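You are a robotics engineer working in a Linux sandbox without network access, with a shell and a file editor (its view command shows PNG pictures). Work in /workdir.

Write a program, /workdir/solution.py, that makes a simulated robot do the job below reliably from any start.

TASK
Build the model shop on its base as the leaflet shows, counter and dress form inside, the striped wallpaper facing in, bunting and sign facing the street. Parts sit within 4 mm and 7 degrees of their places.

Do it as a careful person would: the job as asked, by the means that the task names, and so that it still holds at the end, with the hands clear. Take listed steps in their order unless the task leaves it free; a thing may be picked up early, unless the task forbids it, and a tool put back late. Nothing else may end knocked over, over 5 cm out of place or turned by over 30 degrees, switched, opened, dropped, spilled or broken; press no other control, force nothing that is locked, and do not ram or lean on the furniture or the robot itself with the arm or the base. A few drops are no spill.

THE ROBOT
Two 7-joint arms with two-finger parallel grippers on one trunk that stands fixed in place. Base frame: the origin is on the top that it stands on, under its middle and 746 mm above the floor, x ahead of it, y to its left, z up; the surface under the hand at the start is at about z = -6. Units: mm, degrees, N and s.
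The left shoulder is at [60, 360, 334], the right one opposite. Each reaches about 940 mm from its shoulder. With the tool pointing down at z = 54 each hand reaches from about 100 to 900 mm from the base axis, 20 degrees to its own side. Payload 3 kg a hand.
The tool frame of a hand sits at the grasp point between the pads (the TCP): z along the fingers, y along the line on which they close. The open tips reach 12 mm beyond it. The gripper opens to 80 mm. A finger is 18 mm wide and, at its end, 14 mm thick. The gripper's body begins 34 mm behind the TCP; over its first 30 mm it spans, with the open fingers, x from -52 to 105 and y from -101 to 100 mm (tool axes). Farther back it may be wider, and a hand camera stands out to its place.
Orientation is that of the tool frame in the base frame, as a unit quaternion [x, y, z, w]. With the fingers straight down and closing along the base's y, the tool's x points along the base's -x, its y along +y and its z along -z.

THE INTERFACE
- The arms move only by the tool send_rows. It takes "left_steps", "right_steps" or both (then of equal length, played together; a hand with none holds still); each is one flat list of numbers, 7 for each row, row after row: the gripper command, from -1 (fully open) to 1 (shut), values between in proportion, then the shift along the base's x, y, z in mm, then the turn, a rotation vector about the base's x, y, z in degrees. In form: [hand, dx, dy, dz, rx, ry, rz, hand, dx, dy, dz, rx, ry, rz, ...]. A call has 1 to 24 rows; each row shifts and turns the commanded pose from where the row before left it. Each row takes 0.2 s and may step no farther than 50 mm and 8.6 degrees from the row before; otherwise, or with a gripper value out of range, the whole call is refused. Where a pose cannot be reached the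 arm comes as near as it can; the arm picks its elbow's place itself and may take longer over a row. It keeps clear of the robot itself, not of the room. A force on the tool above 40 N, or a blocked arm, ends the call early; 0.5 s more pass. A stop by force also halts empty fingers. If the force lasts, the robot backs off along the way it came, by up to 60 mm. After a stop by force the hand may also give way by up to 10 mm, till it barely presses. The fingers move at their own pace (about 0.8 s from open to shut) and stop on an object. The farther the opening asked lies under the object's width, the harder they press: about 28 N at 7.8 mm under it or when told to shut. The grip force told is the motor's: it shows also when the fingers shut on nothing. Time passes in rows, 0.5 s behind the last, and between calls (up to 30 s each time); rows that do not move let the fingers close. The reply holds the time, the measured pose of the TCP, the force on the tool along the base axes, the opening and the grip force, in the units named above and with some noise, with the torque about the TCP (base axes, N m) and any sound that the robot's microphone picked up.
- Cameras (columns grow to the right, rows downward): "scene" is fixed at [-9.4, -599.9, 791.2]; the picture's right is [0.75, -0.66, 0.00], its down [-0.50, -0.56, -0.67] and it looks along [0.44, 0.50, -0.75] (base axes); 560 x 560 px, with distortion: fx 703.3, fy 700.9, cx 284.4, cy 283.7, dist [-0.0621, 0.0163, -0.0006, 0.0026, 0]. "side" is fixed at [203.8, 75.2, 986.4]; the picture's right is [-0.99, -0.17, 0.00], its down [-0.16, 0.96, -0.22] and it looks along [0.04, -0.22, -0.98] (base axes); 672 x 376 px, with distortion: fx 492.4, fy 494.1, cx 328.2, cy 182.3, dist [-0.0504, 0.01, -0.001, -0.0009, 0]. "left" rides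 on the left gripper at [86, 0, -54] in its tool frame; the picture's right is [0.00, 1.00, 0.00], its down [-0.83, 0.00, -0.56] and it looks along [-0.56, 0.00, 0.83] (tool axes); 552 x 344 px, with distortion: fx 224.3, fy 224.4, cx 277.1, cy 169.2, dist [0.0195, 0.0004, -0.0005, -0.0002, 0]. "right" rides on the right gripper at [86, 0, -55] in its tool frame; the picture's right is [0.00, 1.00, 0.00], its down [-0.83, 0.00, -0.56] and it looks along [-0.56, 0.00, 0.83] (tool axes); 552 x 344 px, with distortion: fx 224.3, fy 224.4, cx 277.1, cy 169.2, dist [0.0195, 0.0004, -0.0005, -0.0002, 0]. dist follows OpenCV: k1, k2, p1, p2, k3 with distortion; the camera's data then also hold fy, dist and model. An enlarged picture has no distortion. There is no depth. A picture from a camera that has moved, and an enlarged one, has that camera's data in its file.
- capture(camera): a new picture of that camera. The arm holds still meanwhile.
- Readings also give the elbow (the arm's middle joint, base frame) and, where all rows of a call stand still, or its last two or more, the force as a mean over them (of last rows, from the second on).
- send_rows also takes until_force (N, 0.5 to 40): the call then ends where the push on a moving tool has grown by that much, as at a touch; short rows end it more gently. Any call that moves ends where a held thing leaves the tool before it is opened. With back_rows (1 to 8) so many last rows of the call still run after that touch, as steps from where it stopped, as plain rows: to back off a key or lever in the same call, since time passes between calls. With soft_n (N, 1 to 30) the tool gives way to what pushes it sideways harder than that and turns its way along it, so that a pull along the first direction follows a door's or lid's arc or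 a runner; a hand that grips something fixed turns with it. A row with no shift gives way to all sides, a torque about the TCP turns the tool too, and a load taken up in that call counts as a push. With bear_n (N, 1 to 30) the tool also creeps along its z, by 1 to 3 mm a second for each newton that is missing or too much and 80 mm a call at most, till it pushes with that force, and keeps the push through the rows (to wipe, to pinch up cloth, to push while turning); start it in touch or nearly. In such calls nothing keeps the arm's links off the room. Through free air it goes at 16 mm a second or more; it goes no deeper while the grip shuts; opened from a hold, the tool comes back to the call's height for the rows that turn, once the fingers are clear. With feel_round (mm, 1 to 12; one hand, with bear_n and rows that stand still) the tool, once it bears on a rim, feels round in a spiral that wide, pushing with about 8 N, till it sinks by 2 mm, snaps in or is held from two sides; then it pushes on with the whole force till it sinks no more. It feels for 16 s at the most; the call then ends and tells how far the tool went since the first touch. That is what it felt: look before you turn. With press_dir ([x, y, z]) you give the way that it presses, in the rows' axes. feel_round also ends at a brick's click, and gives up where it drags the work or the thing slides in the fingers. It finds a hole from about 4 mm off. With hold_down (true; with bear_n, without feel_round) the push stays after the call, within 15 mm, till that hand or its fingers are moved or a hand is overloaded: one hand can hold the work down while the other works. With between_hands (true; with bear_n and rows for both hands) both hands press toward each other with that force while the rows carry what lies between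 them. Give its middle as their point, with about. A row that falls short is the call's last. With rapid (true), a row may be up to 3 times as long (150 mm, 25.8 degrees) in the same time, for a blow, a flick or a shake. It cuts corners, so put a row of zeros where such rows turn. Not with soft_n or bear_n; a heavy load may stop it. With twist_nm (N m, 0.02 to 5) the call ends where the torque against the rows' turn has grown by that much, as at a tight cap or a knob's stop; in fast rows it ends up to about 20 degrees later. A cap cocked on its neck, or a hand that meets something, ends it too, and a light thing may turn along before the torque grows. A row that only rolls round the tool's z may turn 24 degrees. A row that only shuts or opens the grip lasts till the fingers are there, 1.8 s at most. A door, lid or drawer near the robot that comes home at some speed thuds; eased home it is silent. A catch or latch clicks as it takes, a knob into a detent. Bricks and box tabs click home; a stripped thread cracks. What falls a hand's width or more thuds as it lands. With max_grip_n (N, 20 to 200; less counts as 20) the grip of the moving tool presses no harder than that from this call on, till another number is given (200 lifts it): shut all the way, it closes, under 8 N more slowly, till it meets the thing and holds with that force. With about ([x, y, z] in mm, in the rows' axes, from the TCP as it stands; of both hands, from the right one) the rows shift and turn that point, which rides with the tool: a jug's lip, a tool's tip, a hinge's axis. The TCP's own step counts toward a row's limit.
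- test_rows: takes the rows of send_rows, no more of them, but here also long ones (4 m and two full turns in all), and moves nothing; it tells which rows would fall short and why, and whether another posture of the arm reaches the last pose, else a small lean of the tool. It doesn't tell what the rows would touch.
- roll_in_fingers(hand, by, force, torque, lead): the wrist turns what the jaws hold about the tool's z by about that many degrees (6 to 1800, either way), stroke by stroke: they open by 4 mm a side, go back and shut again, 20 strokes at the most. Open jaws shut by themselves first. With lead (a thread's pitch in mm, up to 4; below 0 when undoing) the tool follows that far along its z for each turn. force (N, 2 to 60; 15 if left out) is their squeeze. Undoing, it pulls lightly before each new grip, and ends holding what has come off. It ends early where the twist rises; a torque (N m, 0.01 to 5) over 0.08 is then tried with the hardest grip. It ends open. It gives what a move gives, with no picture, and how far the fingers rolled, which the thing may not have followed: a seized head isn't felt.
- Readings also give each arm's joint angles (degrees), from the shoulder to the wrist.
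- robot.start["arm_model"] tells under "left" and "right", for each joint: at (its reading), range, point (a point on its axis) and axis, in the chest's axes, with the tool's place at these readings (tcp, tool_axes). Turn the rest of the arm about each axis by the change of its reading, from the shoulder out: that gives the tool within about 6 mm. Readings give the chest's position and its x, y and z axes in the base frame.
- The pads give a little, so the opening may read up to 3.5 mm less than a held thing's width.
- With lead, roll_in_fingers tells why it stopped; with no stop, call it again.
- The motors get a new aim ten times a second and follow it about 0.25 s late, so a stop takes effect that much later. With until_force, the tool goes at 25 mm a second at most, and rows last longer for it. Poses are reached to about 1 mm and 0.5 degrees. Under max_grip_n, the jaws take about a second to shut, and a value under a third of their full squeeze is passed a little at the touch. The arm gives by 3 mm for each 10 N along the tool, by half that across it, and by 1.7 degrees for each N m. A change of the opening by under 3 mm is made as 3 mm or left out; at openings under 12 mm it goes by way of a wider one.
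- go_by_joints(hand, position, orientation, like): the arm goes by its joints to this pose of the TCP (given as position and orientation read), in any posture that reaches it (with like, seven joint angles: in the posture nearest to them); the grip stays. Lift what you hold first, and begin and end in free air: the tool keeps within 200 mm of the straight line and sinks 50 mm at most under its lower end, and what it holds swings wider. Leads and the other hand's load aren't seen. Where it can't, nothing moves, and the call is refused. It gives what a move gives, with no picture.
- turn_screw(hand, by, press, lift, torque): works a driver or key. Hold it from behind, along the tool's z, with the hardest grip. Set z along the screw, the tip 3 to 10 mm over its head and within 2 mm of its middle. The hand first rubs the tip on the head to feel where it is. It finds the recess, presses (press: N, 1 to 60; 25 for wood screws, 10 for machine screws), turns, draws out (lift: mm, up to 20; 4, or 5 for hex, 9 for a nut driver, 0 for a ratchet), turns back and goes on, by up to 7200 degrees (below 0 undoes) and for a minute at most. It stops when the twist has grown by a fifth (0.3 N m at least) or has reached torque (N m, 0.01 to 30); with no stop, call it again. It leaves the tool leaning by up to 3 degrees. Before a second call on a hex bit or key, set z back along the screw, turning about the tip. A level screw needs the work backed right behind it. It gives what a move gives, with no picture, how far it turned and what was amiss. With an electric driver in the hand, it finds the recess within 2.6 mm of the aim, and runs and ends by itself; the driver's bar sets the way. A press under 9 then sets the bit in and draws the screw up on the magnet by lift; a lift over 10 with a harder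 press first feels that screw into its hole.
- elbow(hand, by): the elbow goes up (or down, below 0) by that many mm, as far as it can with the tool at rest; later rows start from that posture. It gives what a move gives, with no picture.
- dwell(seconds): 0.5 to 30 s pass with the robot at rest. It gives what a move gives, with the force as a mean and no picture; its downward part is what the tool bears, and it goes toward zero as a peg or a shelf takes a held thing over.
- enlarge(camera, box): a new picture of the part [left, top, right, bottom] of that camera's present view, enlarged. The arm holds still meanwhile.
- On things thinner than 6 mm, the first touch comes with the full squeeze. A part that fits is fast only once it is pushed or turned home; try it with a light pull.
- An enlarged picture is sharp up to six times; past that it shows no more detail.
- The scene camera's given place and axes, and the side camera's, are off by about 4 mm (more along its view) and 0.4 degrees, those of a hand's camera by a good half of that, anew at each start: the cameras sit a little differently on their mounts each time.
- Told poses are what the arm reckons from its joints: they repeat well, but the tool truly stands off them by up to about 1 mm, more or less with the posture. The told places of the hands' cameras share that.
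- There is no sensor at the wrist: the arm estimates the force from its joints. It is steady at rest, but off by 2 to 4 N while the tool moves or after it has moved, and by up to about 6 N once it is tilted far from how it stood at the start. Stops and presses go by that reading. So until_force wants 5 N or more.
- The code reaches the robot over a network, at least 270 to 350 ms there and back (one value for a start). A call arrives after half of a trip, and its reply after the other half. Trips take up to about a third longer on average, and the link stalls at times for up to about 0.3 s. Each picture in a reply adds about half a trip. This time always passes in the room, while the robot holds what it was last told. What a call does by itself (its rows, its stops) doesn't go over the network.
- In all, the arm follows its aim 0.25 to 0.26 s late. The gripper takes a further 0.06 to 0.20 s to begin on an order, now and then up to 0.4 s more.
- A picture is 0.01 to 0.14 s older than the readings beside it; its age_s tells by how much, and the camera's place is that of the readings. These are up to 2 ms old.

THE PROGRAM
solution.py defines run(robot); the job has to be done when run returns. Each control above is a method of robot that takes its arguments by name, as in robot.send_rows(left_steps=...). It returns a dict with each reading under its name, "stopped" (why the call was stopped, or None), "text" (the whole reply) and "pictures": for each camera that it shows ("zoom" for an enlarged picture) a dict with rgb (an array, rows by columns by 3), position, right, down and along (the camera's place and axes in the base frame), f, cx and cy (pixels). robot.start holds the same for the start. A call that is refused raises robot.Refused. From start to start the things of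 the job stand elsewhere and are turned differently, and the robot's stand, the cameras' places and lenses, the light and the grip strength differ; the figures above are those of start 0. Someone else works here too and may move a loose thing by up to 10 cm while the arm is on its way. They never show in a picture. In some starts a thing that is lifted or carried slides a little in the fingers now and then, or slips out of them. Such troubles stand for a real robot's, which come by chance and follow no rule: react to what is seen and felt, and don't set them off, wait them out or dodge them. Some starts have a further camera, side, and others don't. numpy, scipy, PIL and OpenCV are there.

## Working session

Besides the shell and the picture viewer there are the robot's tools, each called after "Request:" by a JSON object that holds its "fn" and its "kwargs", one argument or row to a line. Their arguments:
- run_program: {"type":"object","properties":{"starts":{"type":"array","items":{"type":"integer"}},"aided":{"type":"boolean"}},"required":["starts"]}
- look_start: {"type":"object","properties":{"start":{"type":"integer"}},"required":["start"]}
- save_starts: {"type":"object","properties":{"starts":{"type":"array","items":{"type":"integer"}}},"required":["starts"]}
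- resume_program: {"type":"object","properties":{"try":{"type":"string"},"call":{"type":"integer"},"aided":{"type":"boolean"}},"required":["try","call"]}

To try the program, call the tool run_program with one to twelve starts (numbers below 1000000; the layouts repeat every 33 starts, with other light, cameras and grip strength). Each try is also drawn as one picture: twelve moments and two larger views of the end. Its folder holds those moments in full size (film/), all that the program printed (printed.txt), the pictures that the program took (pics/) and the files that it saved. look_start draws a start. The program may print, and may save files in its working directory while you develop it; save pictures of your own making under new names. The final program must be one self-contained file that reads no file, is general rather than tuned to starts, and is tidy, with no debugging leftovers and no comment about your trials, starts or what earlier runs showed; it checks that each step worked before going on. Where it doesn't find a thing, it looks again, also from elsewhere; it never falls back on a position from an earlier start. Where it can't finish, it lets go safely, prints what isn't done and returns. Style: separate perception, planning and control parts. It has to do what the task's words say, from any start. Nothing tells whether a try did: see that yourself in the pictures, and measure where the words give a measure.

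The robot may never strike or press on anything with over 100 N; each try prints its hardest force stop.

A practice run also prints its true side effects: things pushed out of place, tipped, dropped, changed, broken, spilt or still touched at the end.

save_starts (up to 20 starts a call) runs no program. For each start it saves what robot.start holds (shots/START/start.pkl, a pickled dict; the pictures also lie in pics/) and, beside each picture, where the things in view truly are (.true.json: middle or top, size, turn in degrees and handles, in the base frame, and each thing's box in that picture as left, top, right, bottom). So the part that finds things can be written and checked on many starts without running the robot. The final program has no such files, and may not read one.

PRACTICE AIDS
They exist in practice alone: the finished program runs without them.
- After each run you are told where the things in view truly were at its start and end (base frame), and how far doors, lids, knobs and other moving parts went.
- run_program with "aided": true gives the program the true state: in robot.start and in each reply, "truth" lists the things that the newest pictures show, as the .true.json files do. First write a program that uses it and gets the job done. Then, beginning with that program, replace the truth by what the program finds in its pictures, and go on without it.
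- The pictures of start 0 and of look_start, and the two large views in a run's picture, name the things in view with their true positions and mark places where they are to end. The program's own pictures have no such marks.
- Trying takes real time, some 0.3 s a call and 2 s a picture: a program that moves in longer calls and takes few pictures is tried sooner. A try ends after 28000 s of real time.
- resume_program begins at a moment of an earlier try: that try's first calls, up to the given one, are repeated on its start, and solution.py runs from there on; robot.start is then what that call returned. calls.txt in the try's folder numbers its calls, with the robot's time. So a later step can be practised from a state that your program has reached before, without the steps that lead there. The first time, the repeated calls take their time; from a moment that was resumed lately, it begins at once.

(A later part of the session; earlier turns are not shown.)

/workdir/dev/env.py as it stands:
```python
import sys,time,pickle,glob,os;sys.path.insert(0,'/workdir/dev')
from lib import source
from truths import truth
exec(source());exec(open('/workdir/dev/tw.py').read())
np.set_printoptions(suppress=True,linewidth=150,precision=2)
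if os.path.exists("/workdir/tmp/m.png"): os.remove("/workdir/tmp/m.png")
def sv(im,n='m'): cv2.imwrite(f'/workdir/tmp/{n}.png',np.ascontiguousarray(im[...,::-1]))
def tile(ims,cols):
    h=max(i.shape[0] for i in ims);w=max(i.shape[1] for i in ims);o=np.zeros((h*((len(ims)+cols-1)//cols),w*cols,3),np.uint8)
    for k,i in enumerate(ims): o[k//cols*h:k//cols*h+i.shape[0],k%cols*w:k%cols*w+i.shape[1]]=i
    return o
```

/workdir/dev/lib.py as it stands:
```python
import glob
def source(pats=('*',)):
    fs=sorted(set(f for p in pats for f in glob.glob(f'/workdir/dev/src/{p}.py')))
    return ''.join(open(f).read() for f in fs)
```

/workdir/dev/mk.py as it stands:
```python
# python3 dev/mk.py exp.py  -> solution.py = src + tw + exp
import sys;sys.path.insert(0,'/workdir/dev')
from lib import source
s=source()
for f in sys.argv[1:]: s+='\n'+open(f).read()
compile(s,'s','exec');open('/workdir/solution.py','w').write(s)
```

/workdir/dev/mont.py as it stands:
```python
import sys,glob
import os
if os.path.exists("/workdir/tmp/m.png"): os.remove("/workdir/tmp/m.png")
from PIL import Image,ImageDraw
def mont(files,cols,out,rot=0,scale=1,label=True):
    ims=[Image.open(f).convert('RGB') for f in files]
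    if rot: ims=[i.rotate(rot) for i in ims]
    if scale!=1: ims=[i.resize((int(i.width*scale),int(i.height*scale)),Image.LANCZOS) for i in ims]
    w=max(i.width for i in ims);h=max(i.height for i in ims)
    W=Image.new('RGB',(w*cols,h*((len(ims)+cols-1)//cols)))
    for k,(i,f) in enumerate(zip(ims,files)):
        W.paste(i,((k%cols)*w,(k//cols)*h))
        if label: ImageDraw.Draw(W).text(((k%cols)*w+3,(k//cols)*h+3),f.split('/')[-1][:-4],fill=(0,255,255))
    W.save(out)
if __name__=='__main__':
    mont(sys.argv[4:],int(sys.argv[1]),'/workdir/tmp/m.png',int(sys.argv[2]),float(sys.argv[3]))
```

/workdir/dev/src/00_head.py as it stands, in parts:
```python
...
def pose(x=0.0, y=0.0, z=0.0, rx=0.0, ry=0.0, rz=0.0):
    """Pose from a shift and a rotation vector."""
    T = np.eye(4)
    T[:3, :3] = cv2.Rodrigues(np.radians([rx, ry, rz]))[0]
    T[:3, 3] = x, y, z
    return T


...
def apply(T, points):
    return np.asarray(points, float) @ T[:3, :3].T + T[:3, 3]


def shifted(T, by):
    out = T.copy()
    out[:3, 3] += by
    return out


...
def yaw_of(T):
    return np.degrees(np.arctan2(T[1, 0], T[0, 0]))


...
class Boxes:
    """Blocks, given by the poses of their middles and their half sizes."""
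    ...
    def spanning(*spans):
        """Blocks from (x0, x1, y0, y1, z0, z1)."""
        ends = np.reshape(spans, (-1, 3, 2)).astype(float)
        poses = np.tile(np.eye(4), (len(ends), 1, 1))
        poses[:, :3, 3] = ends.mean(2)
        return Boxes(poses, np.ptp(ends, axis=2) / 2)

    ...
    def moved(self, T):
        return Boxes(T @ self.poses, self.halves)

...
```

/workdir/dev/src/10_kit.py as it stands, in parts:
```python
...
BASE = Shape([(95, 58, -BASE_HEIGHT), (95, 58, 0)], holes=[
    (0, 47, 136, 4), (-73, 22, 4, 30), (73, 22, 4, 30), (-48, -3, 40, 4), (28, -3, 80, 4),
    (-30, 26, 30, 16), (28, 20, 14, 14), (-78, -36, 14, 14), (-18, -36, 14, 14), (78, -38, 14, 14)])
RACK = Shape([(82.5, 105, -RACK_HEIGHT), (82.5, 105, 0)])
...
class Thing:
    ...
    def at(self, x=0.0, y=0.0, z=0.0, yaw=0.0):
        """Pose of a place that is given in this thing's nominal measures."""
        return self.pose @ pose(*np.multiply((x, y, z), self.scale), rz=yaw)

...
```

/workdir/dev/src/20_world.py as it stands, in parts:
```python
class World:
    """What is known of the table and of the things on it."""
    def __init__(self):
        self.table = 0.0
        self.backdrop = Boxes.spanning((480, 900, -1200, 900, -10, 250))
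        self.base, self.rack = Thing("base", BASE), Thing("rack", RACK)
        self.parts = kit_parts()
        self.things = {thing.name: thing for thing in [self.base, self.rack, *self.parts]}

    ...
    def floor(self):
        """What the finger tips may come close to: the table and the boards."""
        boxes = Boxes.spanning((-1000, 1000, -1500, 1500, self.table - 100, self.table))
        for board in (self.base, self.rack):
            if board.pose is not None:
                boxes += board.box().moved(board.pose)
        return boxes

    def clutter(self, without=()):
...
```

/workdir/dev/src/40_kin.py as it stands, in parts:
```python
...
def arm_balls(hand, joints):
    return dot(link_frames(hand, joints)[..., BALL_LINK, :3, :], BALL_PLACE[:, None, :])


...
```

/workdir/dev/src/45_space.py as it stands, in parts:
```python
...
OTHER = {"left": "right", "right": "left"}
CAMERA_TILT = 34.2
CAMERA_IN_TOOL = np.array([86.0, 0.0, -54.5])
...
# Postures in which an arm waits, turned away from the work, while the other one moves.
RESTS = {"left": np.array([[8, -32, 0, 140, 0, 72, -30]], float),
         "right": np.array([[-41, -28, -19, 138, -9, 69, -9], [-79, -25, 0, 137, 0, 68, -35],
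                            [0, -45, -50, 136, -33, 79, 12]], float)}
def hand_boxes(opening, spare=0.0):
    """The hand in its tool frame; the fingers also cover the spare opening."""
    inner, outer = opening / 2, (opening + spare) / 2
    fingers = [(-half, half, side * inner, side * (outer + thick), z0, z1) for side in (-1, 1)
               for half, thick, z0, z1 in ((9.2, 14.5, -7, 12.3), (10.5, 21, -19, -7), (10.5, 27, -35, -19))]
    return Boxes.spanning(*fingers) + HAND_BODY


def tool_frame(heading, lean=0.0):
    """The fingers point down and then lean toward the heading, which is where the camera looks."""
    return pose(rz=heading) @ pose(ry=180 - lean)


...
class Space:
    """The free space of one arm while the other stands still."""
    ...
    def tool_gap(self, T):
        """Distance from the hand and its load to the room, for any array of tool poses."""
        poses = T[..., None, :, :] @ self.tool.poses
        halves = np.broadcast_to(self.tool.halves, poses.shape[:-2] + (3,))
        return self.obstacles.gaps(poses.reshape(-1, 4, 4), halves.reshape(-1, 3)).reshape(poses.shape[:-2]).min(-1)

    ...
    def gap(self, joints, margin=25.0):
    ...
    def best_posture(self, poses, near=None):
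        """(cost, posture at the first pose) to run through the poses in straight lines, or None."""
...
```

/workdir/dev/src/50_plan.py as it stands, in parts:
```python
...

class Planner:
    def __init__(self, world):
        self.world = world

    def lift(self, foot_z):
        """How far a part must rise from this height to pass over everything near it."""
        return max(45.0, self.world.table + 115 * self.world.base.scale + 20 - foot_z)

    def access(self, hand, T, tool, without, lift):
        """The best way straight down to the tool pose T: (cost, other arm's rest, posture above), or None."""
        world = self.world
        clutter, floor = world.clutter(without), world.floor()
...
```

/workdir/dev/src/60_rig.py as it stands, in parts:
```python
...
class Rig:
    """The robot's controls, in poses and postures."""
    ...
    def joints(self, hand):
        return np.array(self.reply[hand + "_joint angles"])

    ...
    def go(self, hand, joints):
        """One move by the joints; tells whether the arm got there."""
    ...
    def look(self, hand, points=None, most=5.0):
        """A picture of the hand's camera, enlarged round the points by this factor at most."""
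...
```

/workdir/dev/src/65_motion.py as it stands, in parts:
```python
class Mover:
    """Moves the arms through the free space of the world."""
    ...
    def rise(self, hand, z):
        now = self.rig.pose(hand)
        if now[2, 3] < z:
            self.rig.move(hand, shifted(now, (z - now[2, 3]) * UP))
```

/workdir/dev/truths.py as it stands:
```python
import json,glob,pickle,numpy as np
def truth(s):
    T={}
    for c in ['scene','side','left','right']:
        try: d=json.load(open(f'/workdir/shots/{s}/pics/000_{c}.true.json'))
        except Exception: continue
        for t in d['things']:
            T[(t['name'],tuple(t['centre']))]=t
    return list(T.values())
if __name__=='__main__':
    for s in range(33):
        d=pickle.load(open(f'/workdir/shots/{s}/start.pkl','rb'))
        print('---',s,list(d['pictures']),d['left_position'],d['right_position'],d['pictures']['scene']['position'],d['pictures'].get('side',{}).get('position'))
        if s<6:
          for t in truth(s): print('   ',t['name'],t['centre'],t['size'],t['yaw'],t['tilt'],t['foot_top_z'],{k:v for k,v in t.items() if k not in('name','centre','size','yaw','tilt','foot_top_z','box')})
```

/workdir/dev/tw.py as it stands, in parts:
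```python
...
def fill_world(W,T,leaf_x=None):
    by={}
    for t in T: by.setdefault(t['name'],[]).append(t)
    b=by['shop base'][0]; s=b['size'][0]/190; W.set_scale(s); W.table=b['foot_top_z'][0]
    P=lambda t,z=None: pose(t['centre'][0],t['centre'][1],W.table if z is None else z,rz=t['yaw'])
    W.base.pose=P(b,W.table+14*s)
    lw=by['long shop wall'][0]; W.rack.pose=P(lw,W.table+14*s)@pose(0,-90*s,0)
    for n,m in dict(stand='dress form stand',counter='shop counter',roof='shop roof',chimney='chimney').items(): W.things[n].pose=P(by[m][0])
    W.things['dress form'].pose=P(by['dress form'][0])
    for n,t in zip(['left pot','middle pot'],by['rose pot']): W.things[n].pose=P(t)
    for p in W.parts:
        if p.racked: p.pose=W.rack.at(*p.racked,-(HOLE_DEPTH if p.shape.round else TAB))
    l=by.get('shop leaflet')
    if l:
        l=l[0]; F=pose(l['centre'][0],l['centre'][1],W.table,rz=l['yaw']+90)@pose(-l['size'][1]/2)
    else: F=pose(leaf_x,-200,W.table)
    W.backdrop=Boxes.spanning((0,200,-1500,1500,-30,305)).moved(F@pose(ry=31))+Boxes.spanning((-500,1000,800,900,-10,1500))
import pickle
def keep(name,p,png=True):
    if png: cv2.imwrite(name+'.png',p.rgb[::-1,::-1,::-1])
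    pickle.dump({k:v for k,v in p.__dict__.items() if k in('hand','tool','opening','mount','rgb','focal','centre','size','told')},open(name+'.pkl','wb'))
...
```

View /workdir/tmp/m.png

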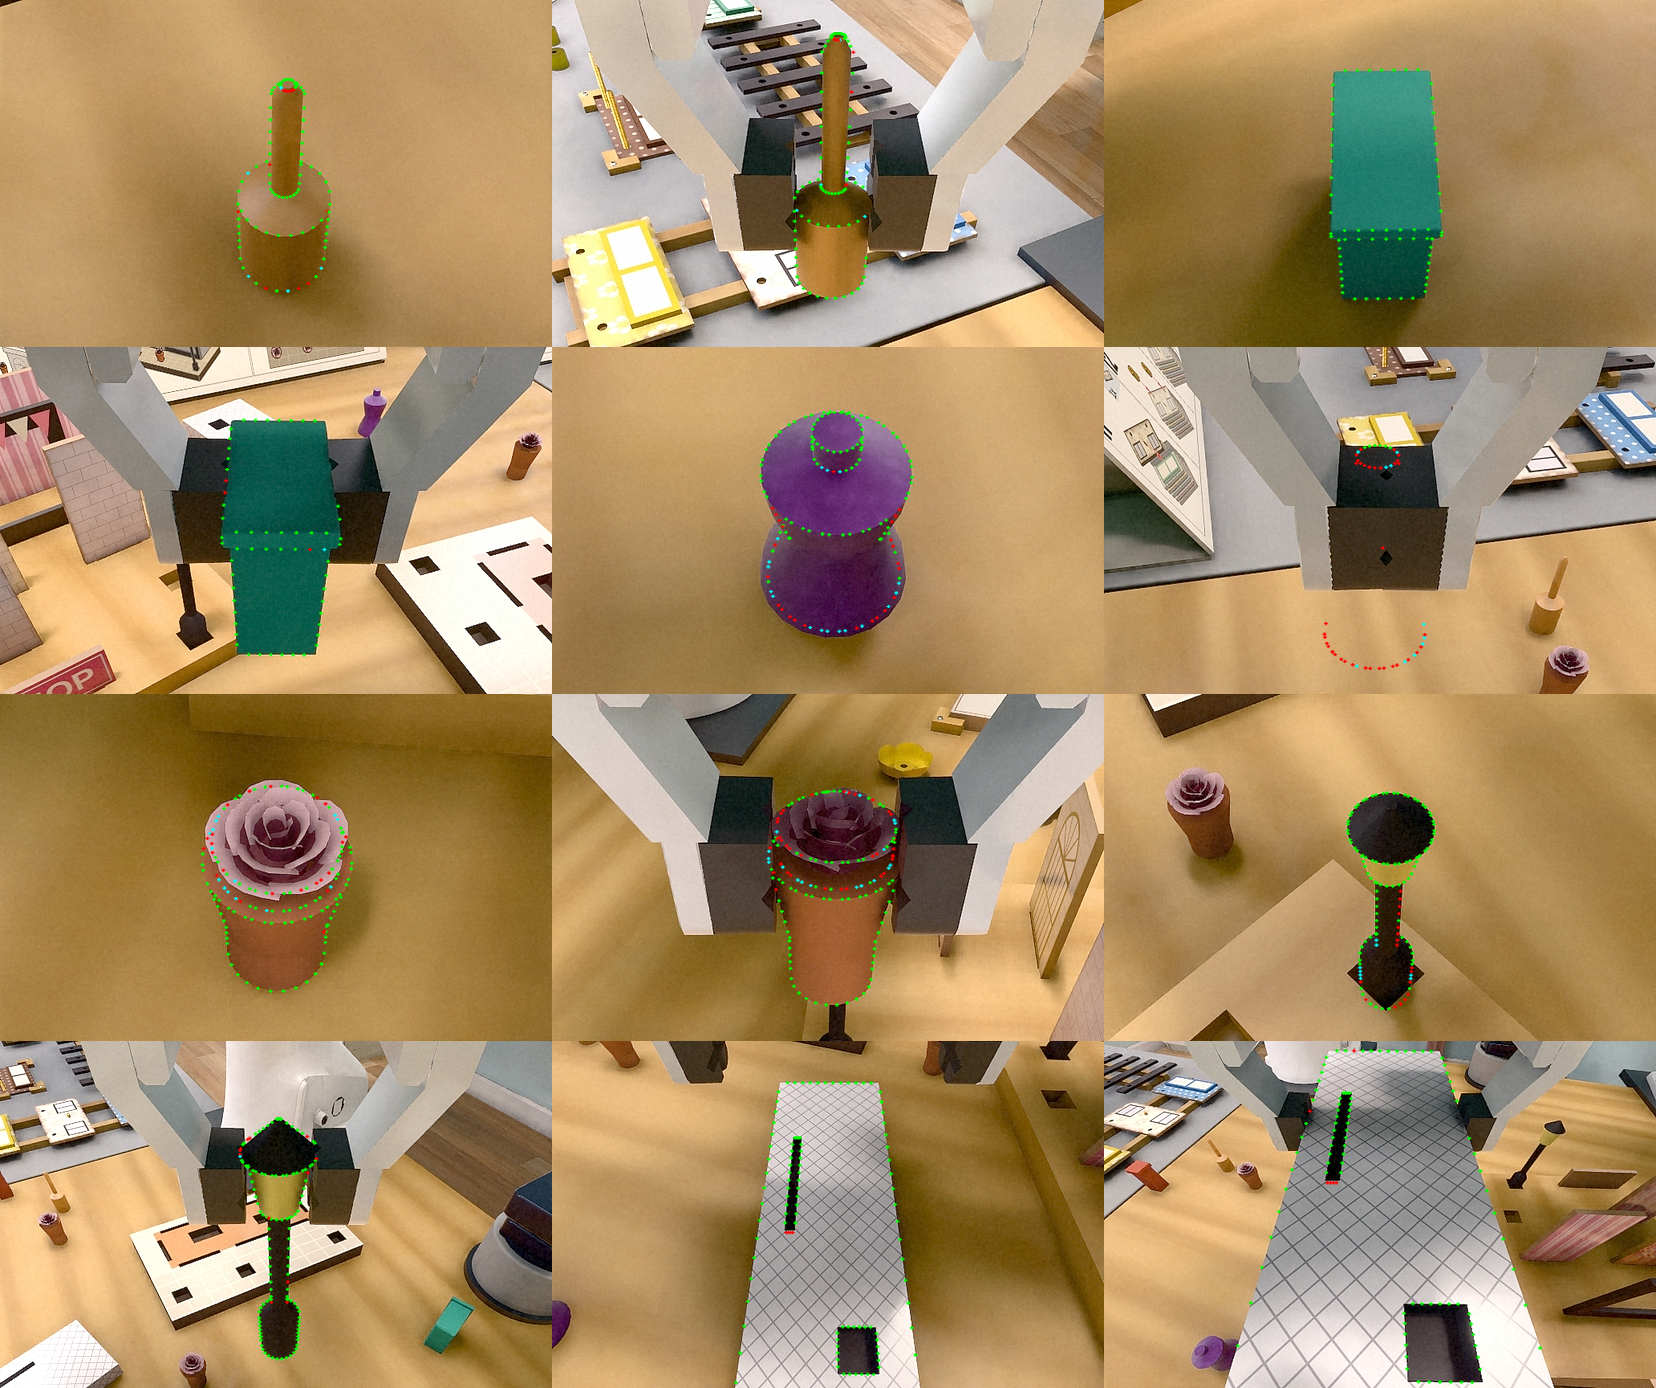

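```bash
cd /workdir && python3 - <<'EOF'
s=open('dev/src/50_plan.py').read()
s=s.replace('''class Planner:
    def __init__(self, world):
        self.world = world
''','''def view_pose(target, heading, lean, distance):
    """The tool's pose at which its camera looks at the target."""
    frame = tool_frame(heading, lean)
    camera = frame @ pose(*CAMERA_IN_TOOL, ry=-CAMERA_TILT)
    return shifted(frame, target - camera[:3, 3] - distance * camera[:3, 2])


class Planner:
    def __init__(self, world):
        self.world = world

    def view(self, hand, target, heading, lean, distance, other_joints, near, swing=45):
        """The posture that comes nearest to this view of the target, or None."""
        space = Space(hand, self.world.clutter() + self.world.floor(), other_joints, hand_boxes(80))
        best = (np.inf, None)
        changes = itertools.product(np.arange(-swing, swing + 1, 22.5), (0, -17, 17, -34), (0, 50, 110))
        for price, change in sorted((abs(c[0]) / 40 + abs(c[1]) / 15 + c[2] / 60, c) for c in changes):
            if price + 1 > best[0]:
                break
            T = view_pose(target, *np.add((heading, lean, distance), change))
            found = space.tool_gap(T) > 30 and space.best_posture([T], near)
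            if found and found[0] + price < best[0]:
                best = found[0] + price, found[1]
        return best[1]
''')
open('dev/src/50_plan.py','w').write(s)
s=open('dev/src/20_world.py').read()
s=s.replace("self.backdrop = Boxes.spanning((480, 900, -1200, 900, -10, 250))","self.backdrop = backdrop([(470, -1500, 1500)])")
s='''CARD_LEAN = 31.0


def backdrop(bands):
    """The leaflets, which lean back from their feet at (x, from y, to y), and the walls beyond."""
    boxes = Boxes.spanning((800, 900, -1500, 1500, -50, 1500), (-500, 900, 720, 900, -50, 1500))
    for x, low, high in bands:
        boxes += Boxes.spanning((0, 200, low, high, -50, 315)).moved(pose(x, ry=CARD_LEAN))
    return boxes


'''+s
open('dev/src/20_world.py','w').write(s)
s=open('dev/tw.py').read()
s=s.replace("+Boxes.spanning((-500,1000,800,900,-10,1500))","+backdrop([])")
s=s.replace("    for n,m in dict(stand='dress form stand',counter='shop counter',roof='shop roof',chimney='chimney').items(): W.things[n].pose=P(by[m][0])\n    W.things['dress form'].pose=P(by['dress form'][0])\n","    for n,m in {'stand':'dress form stand','counter':'shop counter','roof':'shop roof','chimney':'chimney','dress form':'dress form'}.items():\n        if m in by: W.things[n].pose=P(by[m][0])\n").replace("by['rose pot']","by.get('rose pot',[])")
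open('dev/tw.py','w').write(s)
EOF
cat > dev/e_survey.py <<'EOF'
STATIONS=[('left',(300,70),0),('left',(330,-170),0),('right',(380,-330),0),('right',(270,-590),-20)]
def run(robot):
    np.set_printoptions(suppress=True,precision=1,linewidth=150)
    rig=Rig(robot);W=World();P=Planner(W);M=Mover(rig,W);seen={}
    real=robot.enlarge
    class R:
        def __getattr__(s,k): return getattr(robot,k)
        def enlarge(s,**k):
            r=real(**k)
            for t in r.get('truth',[]): seen[t['name'],tuple(t['centre'])]=t
            return r
    rig.robot=R()
    for t in robot.start['truth']: seen[t['name'],tuple(t['centre'])]=t
    for h in OTHER: M.rise(h,380)
    M.go('right',RESTS['right'][0])
    for k,(h,xy,heading) in enumerate(STATIONS):
        M.go(OTHER[h],RESTS[OTHER[h]][0])
        q=P.view(h,np.r_[xy,0],heading,-CAMERA_TILT,430,rig.joints(OTHER[h]),rig.joints(h));M.go(h,q);print(q,rig.pose(h)[:3,3])
        keep(f's{k}_all',rig.look(h))
        for j,(u,v) in enumerate(itertools.product((0,262),(0,163))): keep(f's{k}_{j}',rig.enlarge(h,(u,v,u+290,v+181)),False)
    T=list(seen.values());pickle.dump(T,open('truth.pkl','wb'))
    fill_world(W,T,max([t['centre'][0] for t in T if t['name']!='shop leaflet'])+65)
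    for h in ('right','left'):
        M.go(OTHER[h],RESTS[OTHER[h]][0]);t0=rig.reply['time']
        for k,(heading,lean,d) in enumerate([(-135,-30,170),(-90,0,290),(-20,-30,300),(20,5,190),(90,-30,170),(135,0,220)]):
            q=P.view(h,W.base.pose[:3,3],heading,lean,d,rig.joints(OTHER[h]),rig.joints(h))
            if q is None: print('noview',h,k);continue
            try: M.go(h,q)
            except Trouble as e: print(e);continue
            keep(f'c_{h}{k}',rig.look(h,apply(W.base.pose,BASE.rings.reshape(-1,3)*W.base.scale)),False)
        print(h,rig.reply['time']-t0)
    for k,heading in enumerate((90,-90)):
        q=P.view(h,W.rack.at(0,0,30)[:3,3],yaw_of(W.rack.pose)+heading,0,260,rig.joints(OTHER[h]),rig.joints(h))
        if q is None: print('noview rack',k);continue
        M.go(h,q);keep(f'r{k}',rig.look(h,apply(W.rack.at(0,0,30),RACK.rings.reshape(-1,3)*1.2)))
    return
EOF
python3 dev/mk.py dev/tw.py dev/e_survey.py
```

```text
(no output)
```

Request:
{"fn": "run_program", "kwargs": {
  "starts": [1,5],
  "aided": true
}}

```text
start 1: the program ran to its end; ended at 111 s after 72 calls; force stops 0; side effects: none; picture: runs/011_start1/film.png
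truly, at the start (base frame, mm): shop base middle [267.0, -363.0, 3.0], turned -80.0 degrees; shop counter middle [275.0, -586.0, 11.0], turned -174.0 degrees; dress form stand middle [530.0, -143.0, 17.0], turned 101.0 degrees; dress form middle [58.0, -593.0, 12.0], turned 22.0 degrees; long shop wall middle [325.0, -159.0, 39.0], turned -109.0 degrees; short shop wall middle [218.0, -78.0, 39.0], turned -109.0 degrees; short shop wall middle [231.0, -172.0, 39.0], turned -109.0 degrees; gate panel middle [256.0, -96.0, 39.0], turned -109.0 degrees; window panel middle [285.0, -146.0, 39.0], turned -109.0 degrees; shop roof middle [444.0, -457.0, 5.0], turned -106.0 degrees; shop sign middle [175.0, -74.0, 17.0], turned -109.0 degrees; chimney middle [62.0, -540.0, 12.0], turned 158.0 degrees; rose pot middle [242.0, -524.0, 11.0], turned -89.0 degrees; rose pot middle [185.0, -532.0, 11.0], turned -172.0 degrees; street lamp middle [151.0, -145.0, 42.0], turned -109.0 degrees; pearl stud middle [459.0, 69.0, 6.0], turned 87.0 degrees
truly, at the end (base frame, mm): shop base middle [267.0, -363.0, 3.0], turned -80.0 degrees; shop counter middle [275.0, -586.0, 11.0], turned -174.0 degrees; dress form stand middle [530.0, -143.0, 17.0], turned 101.0 degrees; long shop wall middle [325.0, -159.0, 39.0], turned -109.0 degrees; short shop wall middle [218.0, -78.0, 39.0], turned -109.0 degrees; short shop wall middle [231.0, -172.0, 39.0], turned -109.0 degrees; gate panel middle [256.0, -96.0, 39.0], turned -109.0 degrees; window panel middle [285.0, -146.0, 39.0], turned -109.0 degrees; shop roof middle [444.0, -457.0, 5.0], turned -106.0 degrees; shop sign middle [175.0, -74.0, 17.0], turned -109.0 degrees; rose pot middle [242.0, -524.0, 11.0], turned -89.0 degrees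; rose pot middle [185.0, -532.0, 11.0], turned -172.0 degrees; street lamp middle [151.0, -145.0, 42.0], turned -109.0 degrees; wall rack middle [244.0, -132.0, 3.0], turned -109.0 degrees; large petal cup middle [303.0, 38.0, 3.0], turned -176.0 degrees; medium petal cup middle [218.0, 53.0, 3.0], turned 161.0 degrees
[ 23.1  -8.3  12.5 126.2  20.6  91.2  30. ] [340.4  70.  336.2]
[29.4 27.3 27.6 84.2 15.7 91.1 54. ] [ 370.6 -170.5  336.7]
[-19.2 -10.9  21.6 127.3   4.5  97.1   0. ] [ 419.7 -331.1  336.5]
[-16.1 -14.9 -20.7 131.4 -13.5  96.1 -12. ] [ 307.5 -605.2  336.9]
right 29.4
no free way for the left arm
left 34.300000000000004

start 5: the program ran to its end; ended at 98 s after 69 calls; force stops 0; side effects: none; picture: runs/011_start5/film.png
truly, at the start (base frame, mm): shop base middle [162.0, -187.0, 1.0], turned -33.0 degrees; shop counter middle [283.0, -472.0, 10.0], turned 9.0 degrees; dress form stand middle [365.0, -284.0, 15.0], turned 15.0 degrees; dress form middle [267.0, -363.0, 10.0], turned -152.0 degrees; long shop wall middle [323.0, 19.0, 37.0], turned -124.0 degrees; short shop wall middle [241.0, 126.0, 37.0], turned -124.0 degrees; short shop wall middle [228.0, 31.0, 37.0], turned -124.0 degrees; gate panel middle [273.0, 98.0, 37.0], turned -124.0 degrees; window panel middle [288.0, 43.0, 37.0], turned -124.0 degrees; shop roof middle [364.0, -155.0, 3.0], turned -97.0 degrees; shop sign middle [200.0, 143.0, 15.0], turned -124.0 degrees; chimney middle [311.0, -393.0, 10.0], turned -81.0 degrees; rose pot middle [451.0, -198.0, 9.0], turned 103.0 degrees; rose pot middle [430.0, -56.0, 9.0], turned 30.0 degrees; street lamp middle [157.0, 79.0, 40.0], turned -124.0 degrees; shop leaflet middle [579.0, -205.0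, 123.0], turned -91.0 degrees
truly, at the end (base frame, mm): shop base middle [162.0, -187.0, 1.0], turned -33.0 degrees; shop counter middle [283.0, -472.0, 10.0], turned 9.0 degrees; dress form stand middle [365.0, -284.0, 15.0], turned 15.0 degrees; dress form middle [267.0, -363.0, 10.0], turned -152.0 degrees; long shop wall middle [323.0, 19.0, 37.0], turned -124.0 degrees; short shop wall middle [241.0, 126.0, 37.0], turned -124.0 degrees; short shop wall middle [228.0, 31.0, 37.0], turned -124.0 degrees; gate panel middle [273.0, 98.0, 37.0], turned -124.0 degrees; window panel middle [288.0, 43.0, 37.0], turned -124.0 degrees; shop roof middle [364.0, -155.0, 3.0], turned -97.0 degrees; shop sign middle [200.0, 143.0, 15.0], turned -124.0 degrees; chimney middle [311.0, -393.0, 10.0], turned -81.0 degrees; rose pot middle [451.0, -198.0, 9.0], turned 103.0 degrees; rose pot middle [430.0, -56.0, 9.0], turned 30.0 degrees; street lamp middle [157.0, 79.0, 40.0], turned -124.0 degrees; wall rack middle [252.0, 67.0, 1.0], turned -124.0 degrees
[ 23.1  -8.3  12.5 126.2  20.6  91.2  30. ] [340.3  70.2 336.6]
[29.4 27.3 27.6 84.2 15.7 91.1 54. ] [ 370.  -170.4  336.1]
[-19.2 -10.9  21.6 127.3   4.5  97.1   0. ] [ 420.6 -330.4  336.3]
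[-16.1 -14.9 -20.7 131.4 -13.5  96.1 -12. ] [ 308.  -603.7  337. ]
right 32.400000000000006
no free way for the left arm
left 23.799999999999997
```

```bash
cd /workdir; python3 dev/mont.py 4 0 0.8 runs/011_start{1,5}/s?_all.png runs/011_start{1,5}/r?.png; tail -22 runs/011_start5/calls.txt | tr '\n' ';'
```

```text
44 59.0 s enlarge;45 61.4 s go_by_joints;46 63.5 s go_by_joints;47 65.3 s go_by_joints;48 67.1 s go_by_joints;49 69.0 s go_by_joints;50 71.2 s go_by_joints;51 71.5 s enlarge;52 74.5 s go_by_joints;53 74.8 s enlarge;54 76.7 s go_by_joints;55 77.0 s enlarge;56 80.4 s go_by_joints;57 83.6 s go_by_joints;58 84.0 s enlarge;59 87.3 s go_by_joints;60 87.6 s enlarge;61 89.9 s go_by_joints;62 92.0 s go_by_joints;63 92.3 s enlarge;64 97.6 s go_by_joints;65 98.0 s enlarge;
```

View /workdir/tmp/m.png

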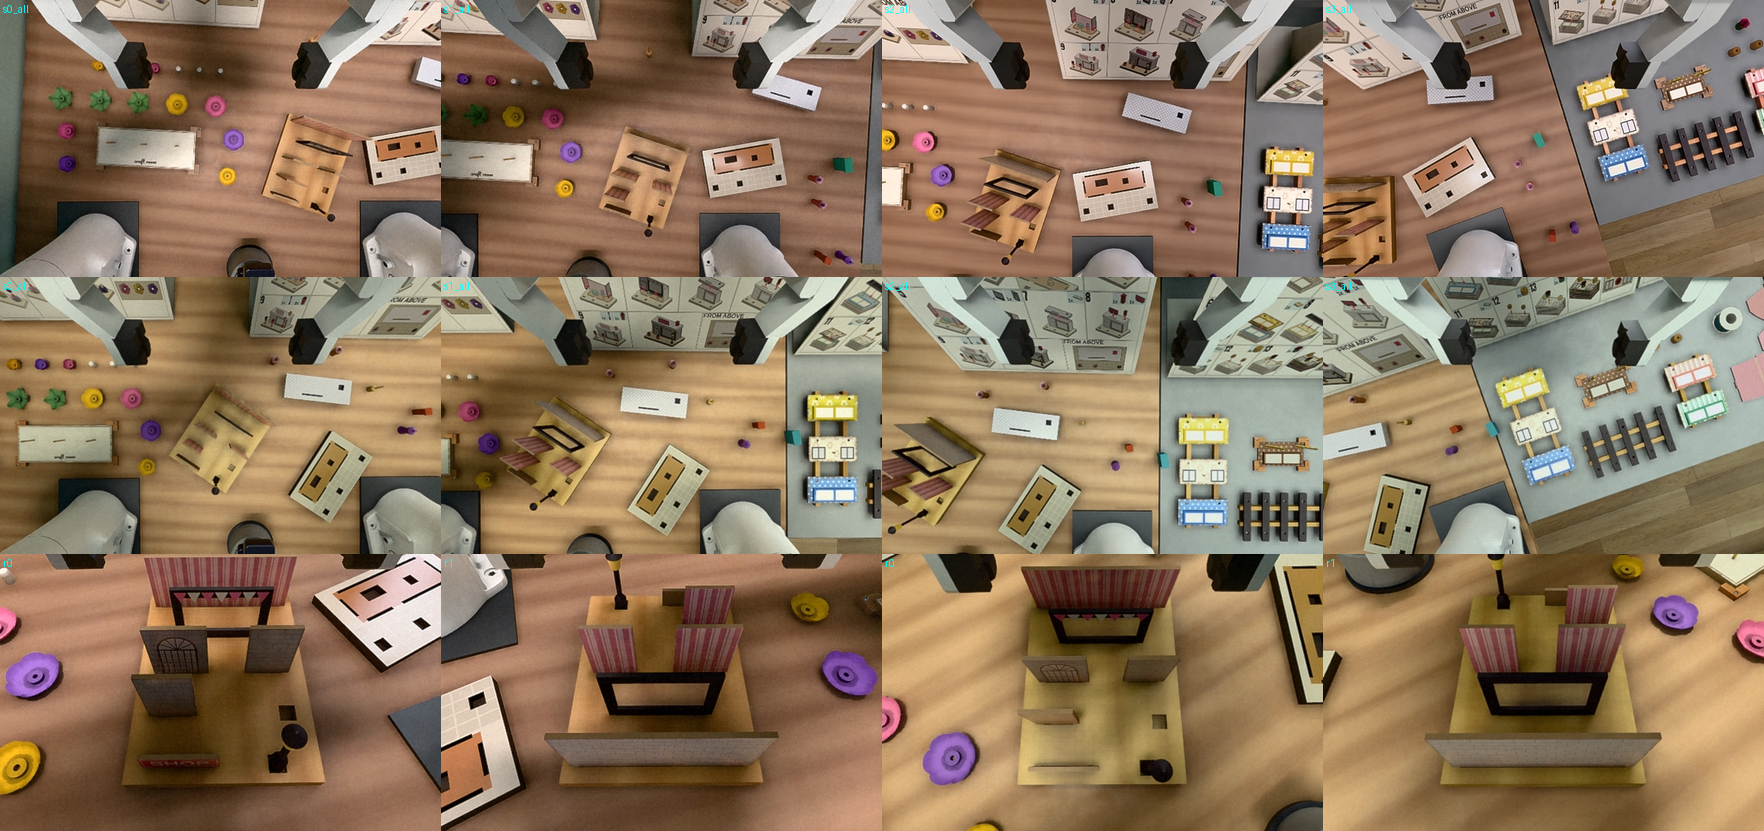

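```bash
cd /workdir && sed -i 's/(-500, 900, 720, 900, -50, 1500)/(150, 900, 500, 900, -50, 1500)/' dev/src/20_world.py && cat > tmp/p.py <<'EOF'
exec(open('/workdir/dev/env.py').read())
for p,h in [((430,330,400),0),((400,330,420),-60),((450,300,400),-90)]:
  T=shifted(tool_frame(h),p);S=Space('left',backdrop([(470,-1500,1500)]),RESTS['right'][0],hand_boxes(80));r=S.best_posture([T]);print(r,S.tool_gap(T),arm_balls('left',r[1])[:,1].max())
EOF
python3 tmp/p.py
```

```text
(np.float64(0.1885749984959495), array([ -5.55, -34.35,   8.47, 141.16,   4.99,  72.96,   0.  ])) 60.60507324377423 434.648677675869
(np.float64(0.2051143174514023), array([  6.91, -39.92,  -1.46, 142.37,  -0.96,  77.54, -54.  ])) 60.60507324377423 438.56466651722826
(np.float64(0.13746269405070724), array([  1.87, -29.68,   5.85, 137.85,   3.05,  71.73, -84.  ])) 83.04211198895116 434.9600874953913
```

```bash
cd /workdir && sed -i 's/\[\[8, -32, 0, 140, 0, 72, -30\]\]/[[0, -38, 0, 142, 0, 76, -45]]/' dev/src/45_space.py && cat >> dev/tw.py <<'EOF'
class Spy:
    """logs refusals and gathers the truth"""
    def __init__(s,robot): s.r=robot;s.seen={};s.start=robot.start;s.Refused=robot.Refused;s.last={};s.note(robot.start)
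    def note(s,r):
        for t in r.get('truth',[]): s.seen[t['name'],tuple(t['centre'])]=t
        if r.get('truth'): s.last=r['truth']
    def __getattr__(s,k):
        f=getattr(s.r,k)
        def g(**a):
            try: r=f(**a)
            except s.Refused as e: print('REFUSED',k,{x:np.round(v,1).tolist() if isinstance(v,list) else v for x,v in a.items()},e);raise
            if k in('enlarge','capture'): s.note(r)
            if k=='go_by_joints':
                e=np.abs(np.array(r[a['hand']+'_joint angles'])-a['like']).max()
                if e>6 or r['stopped']: print('GO off',e,r['stopped'],np.round(a['like']),r[a['hand']+'_joint angles'])
            if k=='send_rows' and 'out of reach' in r['text']: print('SHORT',[l for l in r['text'].split('\n') if 'out of reach' in l])
            return r
        return g
EOF
python3 - <<'EOF'
s=open('/workdir/dev/e_survey.py').read()
a=s.index("    rig=Rig(robot)");b=s.index("    for h in OTHER: M.rise")
s=s[:a]+"    robot=Spy(robot);rig=Rig(robot);W=World();P=Planner(W);M=Mover(rig,W);seen=robot.seen\n"+s[b:]
s=s.replace("except Trouble as e: print(e);continue","except Trouble as e: print(e,rig.joints(h),q,M.space(h).gap(np.array([rig.joints(h),q])));continue").replace(";print(q,rig.pose(h)[:3,3])","")
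s=s.replace("        M.go(h,q);keep(f'r{k}'","        try: M.go(h,q)\n        except Trouble as e: print(e,rig.joints(h),q);continue\n        keep(f'r{k}'")
open('/workdir/dev/e_survey.py','w').write(s)
EOF
python3 dev/mk.py dev/tw.py dev/e_survey.py
```

```text
(no output)
```

Request:
{"fn": "run_program", "kwargs": {
  "starts": [34,36,37,39],
  "aided": true
}}

```text
start 34: the program ran to its end; ended at 113 s after 71 calls; force stops 0; side effects: none; picture: runs/012_start34/film.png
truly, at the start (base frame, mm): shop base middle [267.0, -363.0, 3.0], turned -80.0 degrees; shop counter middle [275.0, -587.0, 11.0], turned -174.0 degrees; dress form stand middle [530.0, -144.0, 17.0], turned 101.0 degrees; dress form middle [58.0, -593.0, 12.0], turned 22.0 degrees; long shop wall middle [325.0, -159.0, 39.0], turned -109.0 degrees; short shop wall middle [218.0, -79.0, 39.0], turned -109.0 degrees; short shop wall middle [231.0, -172.0, 39.0], turned -109.0 degrees; gate panel middle [256.0, -96.0, 39.0], turned -109.0 degrees; window panel middle [285.0, -146.0, 39.0], turned -109.0 degrees; shop roof middle [444.0, -457.0, 5.0], turned -106.0 degrees; shop sign middle [175.0, -74.0, 17.0], turned -109.0 degrees; chimney middle [62.0, -540.0, 12.0], turned 158.0 degrees; rose pot middle [242.0, -524.0, 11.0], turned -89.0 degrees; rose pot middle [185.0, -532.0, 11.0], turned -172.0 degrees; street lamp middle [151.0, -145.0, 42.0], turned -109.0 degrees; rose leaflet middle [664.0, 169.0, 120.0], turned -93.0 degrees
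truly, at the end (base frame, mm): shop base middle [267.0, -363.0, 3.0], turned -80.0 degrees; shop counter middle [275.0, -587.0, 11.0], turned -174.0 degrees; dress form stand middle [530.0, -144.0, 17.0], turned 101.0 degrees; dress form middle [58.0, -593.0, 12.0], turned 22.0 degrees; long shop wall middle [325.0, -159.0, 39.0], turned -109.0 degrees; short shop wall middle [218.0, -79.0, 39.0], turned -109.0 degrees; short shop wall middle [231.0, -172.0, 39.0], turned -109.0 degrees; gate panel middle [256.0, -96.0, 39.0], turned -109.0 degrees; window panel middle [285.0, -146.0, 39.0], turned -109.0 degrees; shop roof middle [444.0, -457.0, 5.0], turned -106.0 degrees; shop sign middle [175.0, -74.0, 17.0], turned -109.0 degrees; chimney middle [62.0, -540.0, 12.0], turned 158.0 degrees; rose pot middle [185.0, -532.0, 11.0], turned -172.0 degrees; street lamp middle [151.0, -145.0, 42.0], turned -109.0 degrees; wall rack middle [244.0, -132.0, 3.0], turned -109.0 degrees; large petal cup middle [303.0, 38.0, 3.0], turned -176.0 degrees
GO off 6.854292599071858 None [ 18.  -5.  -5. 168. -23.  45. -12.] [11.2, -4.9, 2.1, 168.1, -22.0, 44.9, -12.2]
right 30.6
REFUSED go_by_joints {'hand': 'left', 'position': [267.0, -333.3, 198.8], 'like': [41.3, 73.7, 76.4, 57.0, -67.6, 100.9, 6.0], 'orientation': [0.7, 0.7, 0.1, -0.1]} it found no way there; nothing moved
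REFUSED go_by_joints {'hand': 'left', 'position': [267.0, -333.3, 198.8], 'like': [41.3, 73.7, 76.4, 57.0, -67.6, 100.9, 6.0], 'orientation': [0.7, 0.7, 0.1, -0.1]} it found no way there; nothing moved
REFUSED go_by_joints {'hand': 'left', 'position': [267.0, -333.3, 198.8], 'like': [41.3, 73.7, 76.4, 57.0, -67.6, 100.9, 6.0], 'orientation': [0.7, 0.7, 0.1, -0.1]} it found no way there; nothing moved
REFUSED go_by_joints {'hand': 'left', 'position': [267.0, -333.3, 198.8], 'like': [41.3, 73.7, 76.4, 57.0, -67.6, 100.9, 6.0], 'orientation': [0.7, 0.7, 0.1, -0.1]} it found no way there; nothing moved
no free way for the left arm [ 40.1  63.3  66.7  58.9 -56.6  99.8  -1.3] [ 41.3  73.7  76.4  57.  -67.6 100.9   6. ] [10.1  2.1]
left 33.900000000000006

start 36: the program ran to its end; ended at 97 s after 64 calls; force stops 0; side effects: none; picture: runs/012_start36/film.png
truly, at the start (base frame, mm): shop base middle [289.0, -184.0, 2.0], turned -91.0 degrees; shop counter middle [176.0, -349.0, 11.0], turned -24.0 degrees; dress form stand middle [528.0, -115.0, 17.0], turned -101.0 degrees; dress form middle [329.0, -354.0, 12.0], turned 114.0 degrees; long shop wall middle [411.0, 41.0, 40.0], turned -92.0 degrees; short shop wall middle [275.0, 90.0, 40.0], turned -92.0 degrees; short shop wall middle [318.0, -3.0, 40.0], turned -92.0 degrees; gate panel middle [321.0, 84.0, 40.0], turned -92.0 degrees; window panel middle [365.0, 42.0, 40.0], turned -92.0 degrees; shop roof middle [510.0, -276.0, 4.0], turned 100.0 degrees; shop sign middle [229.0, 81.0, 17.0], turned -92.0 degrees; chimney middle [415.0, -179.0, 11.0], turned -135.0 degrees; rose pot middle [404.0, -336.0, 10.0], turned -53.0 degrees; rose pot middle [474.0, -115.0, 10.0], turned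 63.0 degrees; street lamp middle [227.0, 0.0, 44.0], turned -92.0 degrees; shop leaflet middle [686.0, -195.0, 124.0], turned -85.0 degrees
truly, at the end (base frame, mm): shop base middle [289.0, -184.0, 2.0], turned -91.0 degrees; shop counter middle [176.0, -349.0, 11.0], turned -24.0 degrees; dress form stand middle [528.0, -115.0, 17.0], turned -101.0 degrees; dress form middle [329.0, -354.0, 12.0], turned 114.0 degrees; long shop wall middle [411.0, 41.0, 40.0], turned -92.0 degrees; short shop wall middle [275.0, 90.0, 40.0], turned -92.0 degrees; short shop wall middle [318.0, -3.0, 40.0], turned -92.0 degrees; gate panel middle [321.0, 84.0, 40.0], turned -92.0 degrees; window panel middle [365.0, 42.0, 40.0], turned -92.0 degrees; shop roof middle [510.0, -276.0, 4.0], turned 100.0 degrees; shop sign middle [229.0, 81.0, 17.0], turned -92.0 degrees; chimney middle [415.0, -179.0, 11.0], turned -135.0 degrees; rose pot middle [404.0, -336.0, 10.0], turned -53.0 degrees; rose pot middle [474.0, -115.0, 10.0], turned 63.0 degrees; street lamp middle [227.0, 0.0, 44.0], turned -92.0 degrees; wall rack middle [320.0, 43.0, 2.0], turned -92.0 degrees
GO off 6.5 None [  19.    2.    2.  160. -137.   -8.  -66.] [12.8, 2.0, 6.8, 161.3, -132.2, -7.4, -72.5]
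right 30.299999999999997
left 23.1

start 37: the program ran to its end; ended at 107 s after 67 calls; force stops 0; side effects: none; picture: runs/012_start37/film.png
truly, at the start (base frame, mm): shop base middle [155.0, -94.0, -1.0], turned 171.0 degrees; shop counter middle [339.0, -101.0, 9.0], turned 146.0 degrees; dress form stand middle [109.0, -191.0, 15.0], turned 134.0 degrees; dress form middle [436.0, -346.0, 10.0], turned -138.0 degrees; long shop wall middle [493.0, 55.0, 40.0], turned -93.0 degrees; short shop wall middle [349.0, 110.0, 40.0], turned -93.0 degrees; short shop wall middle [393.0, 10.0, 40.0], turned -93.0 degrees; gate panel middle [397.0, 102.0, 40.0], turned -93.0 degrees; window panel middle [444.0, 57.0, 40.0], turned -93.0 degrees; shop roof middle [463.0, -164.0, 2.0], turned 141.0 degrees; shop sign middle [300.0, 101.0, 15.0], turned -93.0 degrees; chimney middle [294.0, -185.0, 9.0], turned -78.0 degrees; rose pot middle [254.0, -321.0, 8.0], turned -68.0 degrees; rose pot middle [251.0, -255.0, 8.0], turned 41.0 degrees; street lamp middle [296.0, 15.0, 44.0], turned -93.0 degrees; shop leaflet middle [658.0, -262.0, 124.0], turned -97.0 degrees
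truly, at the end (base frame, mm): shop base middle [155.0, -94.0, -1.0], turned 171.0 degrees; shop counter middle [339.0, -101.0, 9.0], turned 146.0 degrees; dress form stand middle [109.0, -191.0, 15.0], turned 134.0 degrees; dress form middle [436.0, -346.0, 10.0], turned -138.0 degrees; long shop wall middle [493.0, 55.0, 40.0], turned -93.0 degrees; short shop wall middle [349.0, 110.0, 40.0], turned -93.0 degrees; short shop wall middle [393.0, 10.0, 40.0], turned -93.0 degrees; gate panel middle [397.0, 102.0, 40.0], turned -93.0 degrees; window panel middle [444.0, 57.0, 40.0], turned -93.0 degrees; shop roof middle [463.0, -164.0, 2.0], turned 141.0 degrees; shop sign middle [300.0, 101.0, 15.0], turned -93.0 degrees; chimney middle [294.0, -185.0, 9.0], turned -78.0 degrees; rose pot middle [254.0, -321.0, 8.0], turned -68.0 degrees; rose pot middle [251.0, -255.0, 8.0], turned 41.0 degrees; street lamp middle [296.0, 15.0, 44.0], turned -93.0 degrees; wall rack middle [395.0, 59.0, -1.0], turned -93.0 degrees
GO off 7.70201942544514 None [  36.   -2.   30.  159.   25.   45. -101.] [28.0, -2.5, 38.0, 159.0, 25.9, 44.8, -101.1]
right 33.2
left 26.0
GO off 6.081246746001536 None [  11.    3.   26.  137.   -2.   41. -144.] [17.3, 3.2, 20.0, 136.3, -1.5, 40.9, -144.7]

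start 39: the program ran to its end; ended at 105 s after 66 calls; force stops 0; side effects: none; picture: runs/012_start39/film.png
truly, at the start (base frame, mm): shop base middle [322.0, -328.0, 2.0], turned -88.0 degrees; shop counter middle [209.0, -211.0, 11.0], turned -171.0 degrees; dress form stand middle [210.0, -295.0, 16.0], turned 143.0 degrees; dress form middle [125.0, -554.0, 11.0], turned -9.0 degrees; long shop wall middle [478.0, -59.0, 39.0], turned -68.0 degrees; short shop wall middle [337.0, -68.0, 39.0], turned -68.0 degrees; short shop wall middle [412.0, -134.0, 39.0], turned -68.0 degrees; gate panel middle [380.0, -56.0, 39.0], turned -68.0 degrees; window panel middle [436.0, -76.0, 39.0], turned -68.0 degrees; shop roof middle [488.0, -427.0, 4.0], turned 80.0 degrees; shop sign middle [299.0, -94.0, 16.0], turned -68.0 degrees; chimney middle [401.0, -499.0, 11.0], turned 22.0 degrees; rose pot middle [323.0, -538.0, 10.0], turned -29.0 degrees; rose pot middle [201.0, -433.0, 10.0], turned -1.0 degrees; street lamp middle [329.0, -168.0, 42.0], turned -68.0 degrees; shop leaflet middle [665.0, -269.0, 119.0], turned -87.0 degrees
truly, at the end (base frame, mm): shop base middle [322.0, -328.0, 2.0], turned -88.0 degrees; shop counter middle [209.0, -211.0, 11.0], turned -171.0 degrees; dress form stand middle [210.0, -295.0, 16.0], turned 143.0 degrees; dress form middle [125.0, -554.0, 11.0], turned -9.0 degrees; long shop wall middle [478.0, -59.0, 39.0], turned -68.0 degrees; short shop wall middle [337.0, -68.0, 39.0], turned -68.0 degrees; short shop wall middle [412.0, -134.0, 39.0], turned -68.0 degrees; gate panel middle [380.0, -56.0, 39.0], turned -68.0 degrees; window panel middle [436.0, -76.0, 39.0], turned -68.0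 degrees; shop roof middle [488.0, -427.0, 4.0], turned 80.0 degrees; shop sign middle [299.0, -94.0, 16.0], turned -68.0 degrees; chimney middle [401.0, -499.0, 11.0], turned 22.0 degrees; rose pot middle [323.0, -538.0, 10.0], turned -29.0 degrees; rose pot middle [201.0, -433.0, 10.0], turned -1.0 degrees; street lamp middle [329.0, -168.0, 42.0], turned -68.0 degrees; wall rack middle [395.0, -93.0, 2.0], turned -68.0 degrees
GO off 12.981061169377142 None [ 80.   1. -70. 156.  -4.  53.  -6.] [67.5, 0.8, -56.8, 155.6, -5.0, 52.9, -5.2]
GO off 12.287042186425417 None [ 22.   1.  -6. 159. -18.  49. -12.] [34.5, 0.9, -18.4, 158.5, -18.0, 48.8, -11.8]
GO off 59.87408437285083 None [-23.   1.  45. 162. -32.  44. -18.] [36.8, 0.2, -15.2, 161.9, -31.1, 44.0, -18.3]
right 33.4
GO off 6.416323085485054 None [  37.   47.   36.  103.  -35.   -3. -151.] [36.2, 47.6, 36.2, 101.6, -41.7, -2.2, -145.1]
left 26.299999999999997
```

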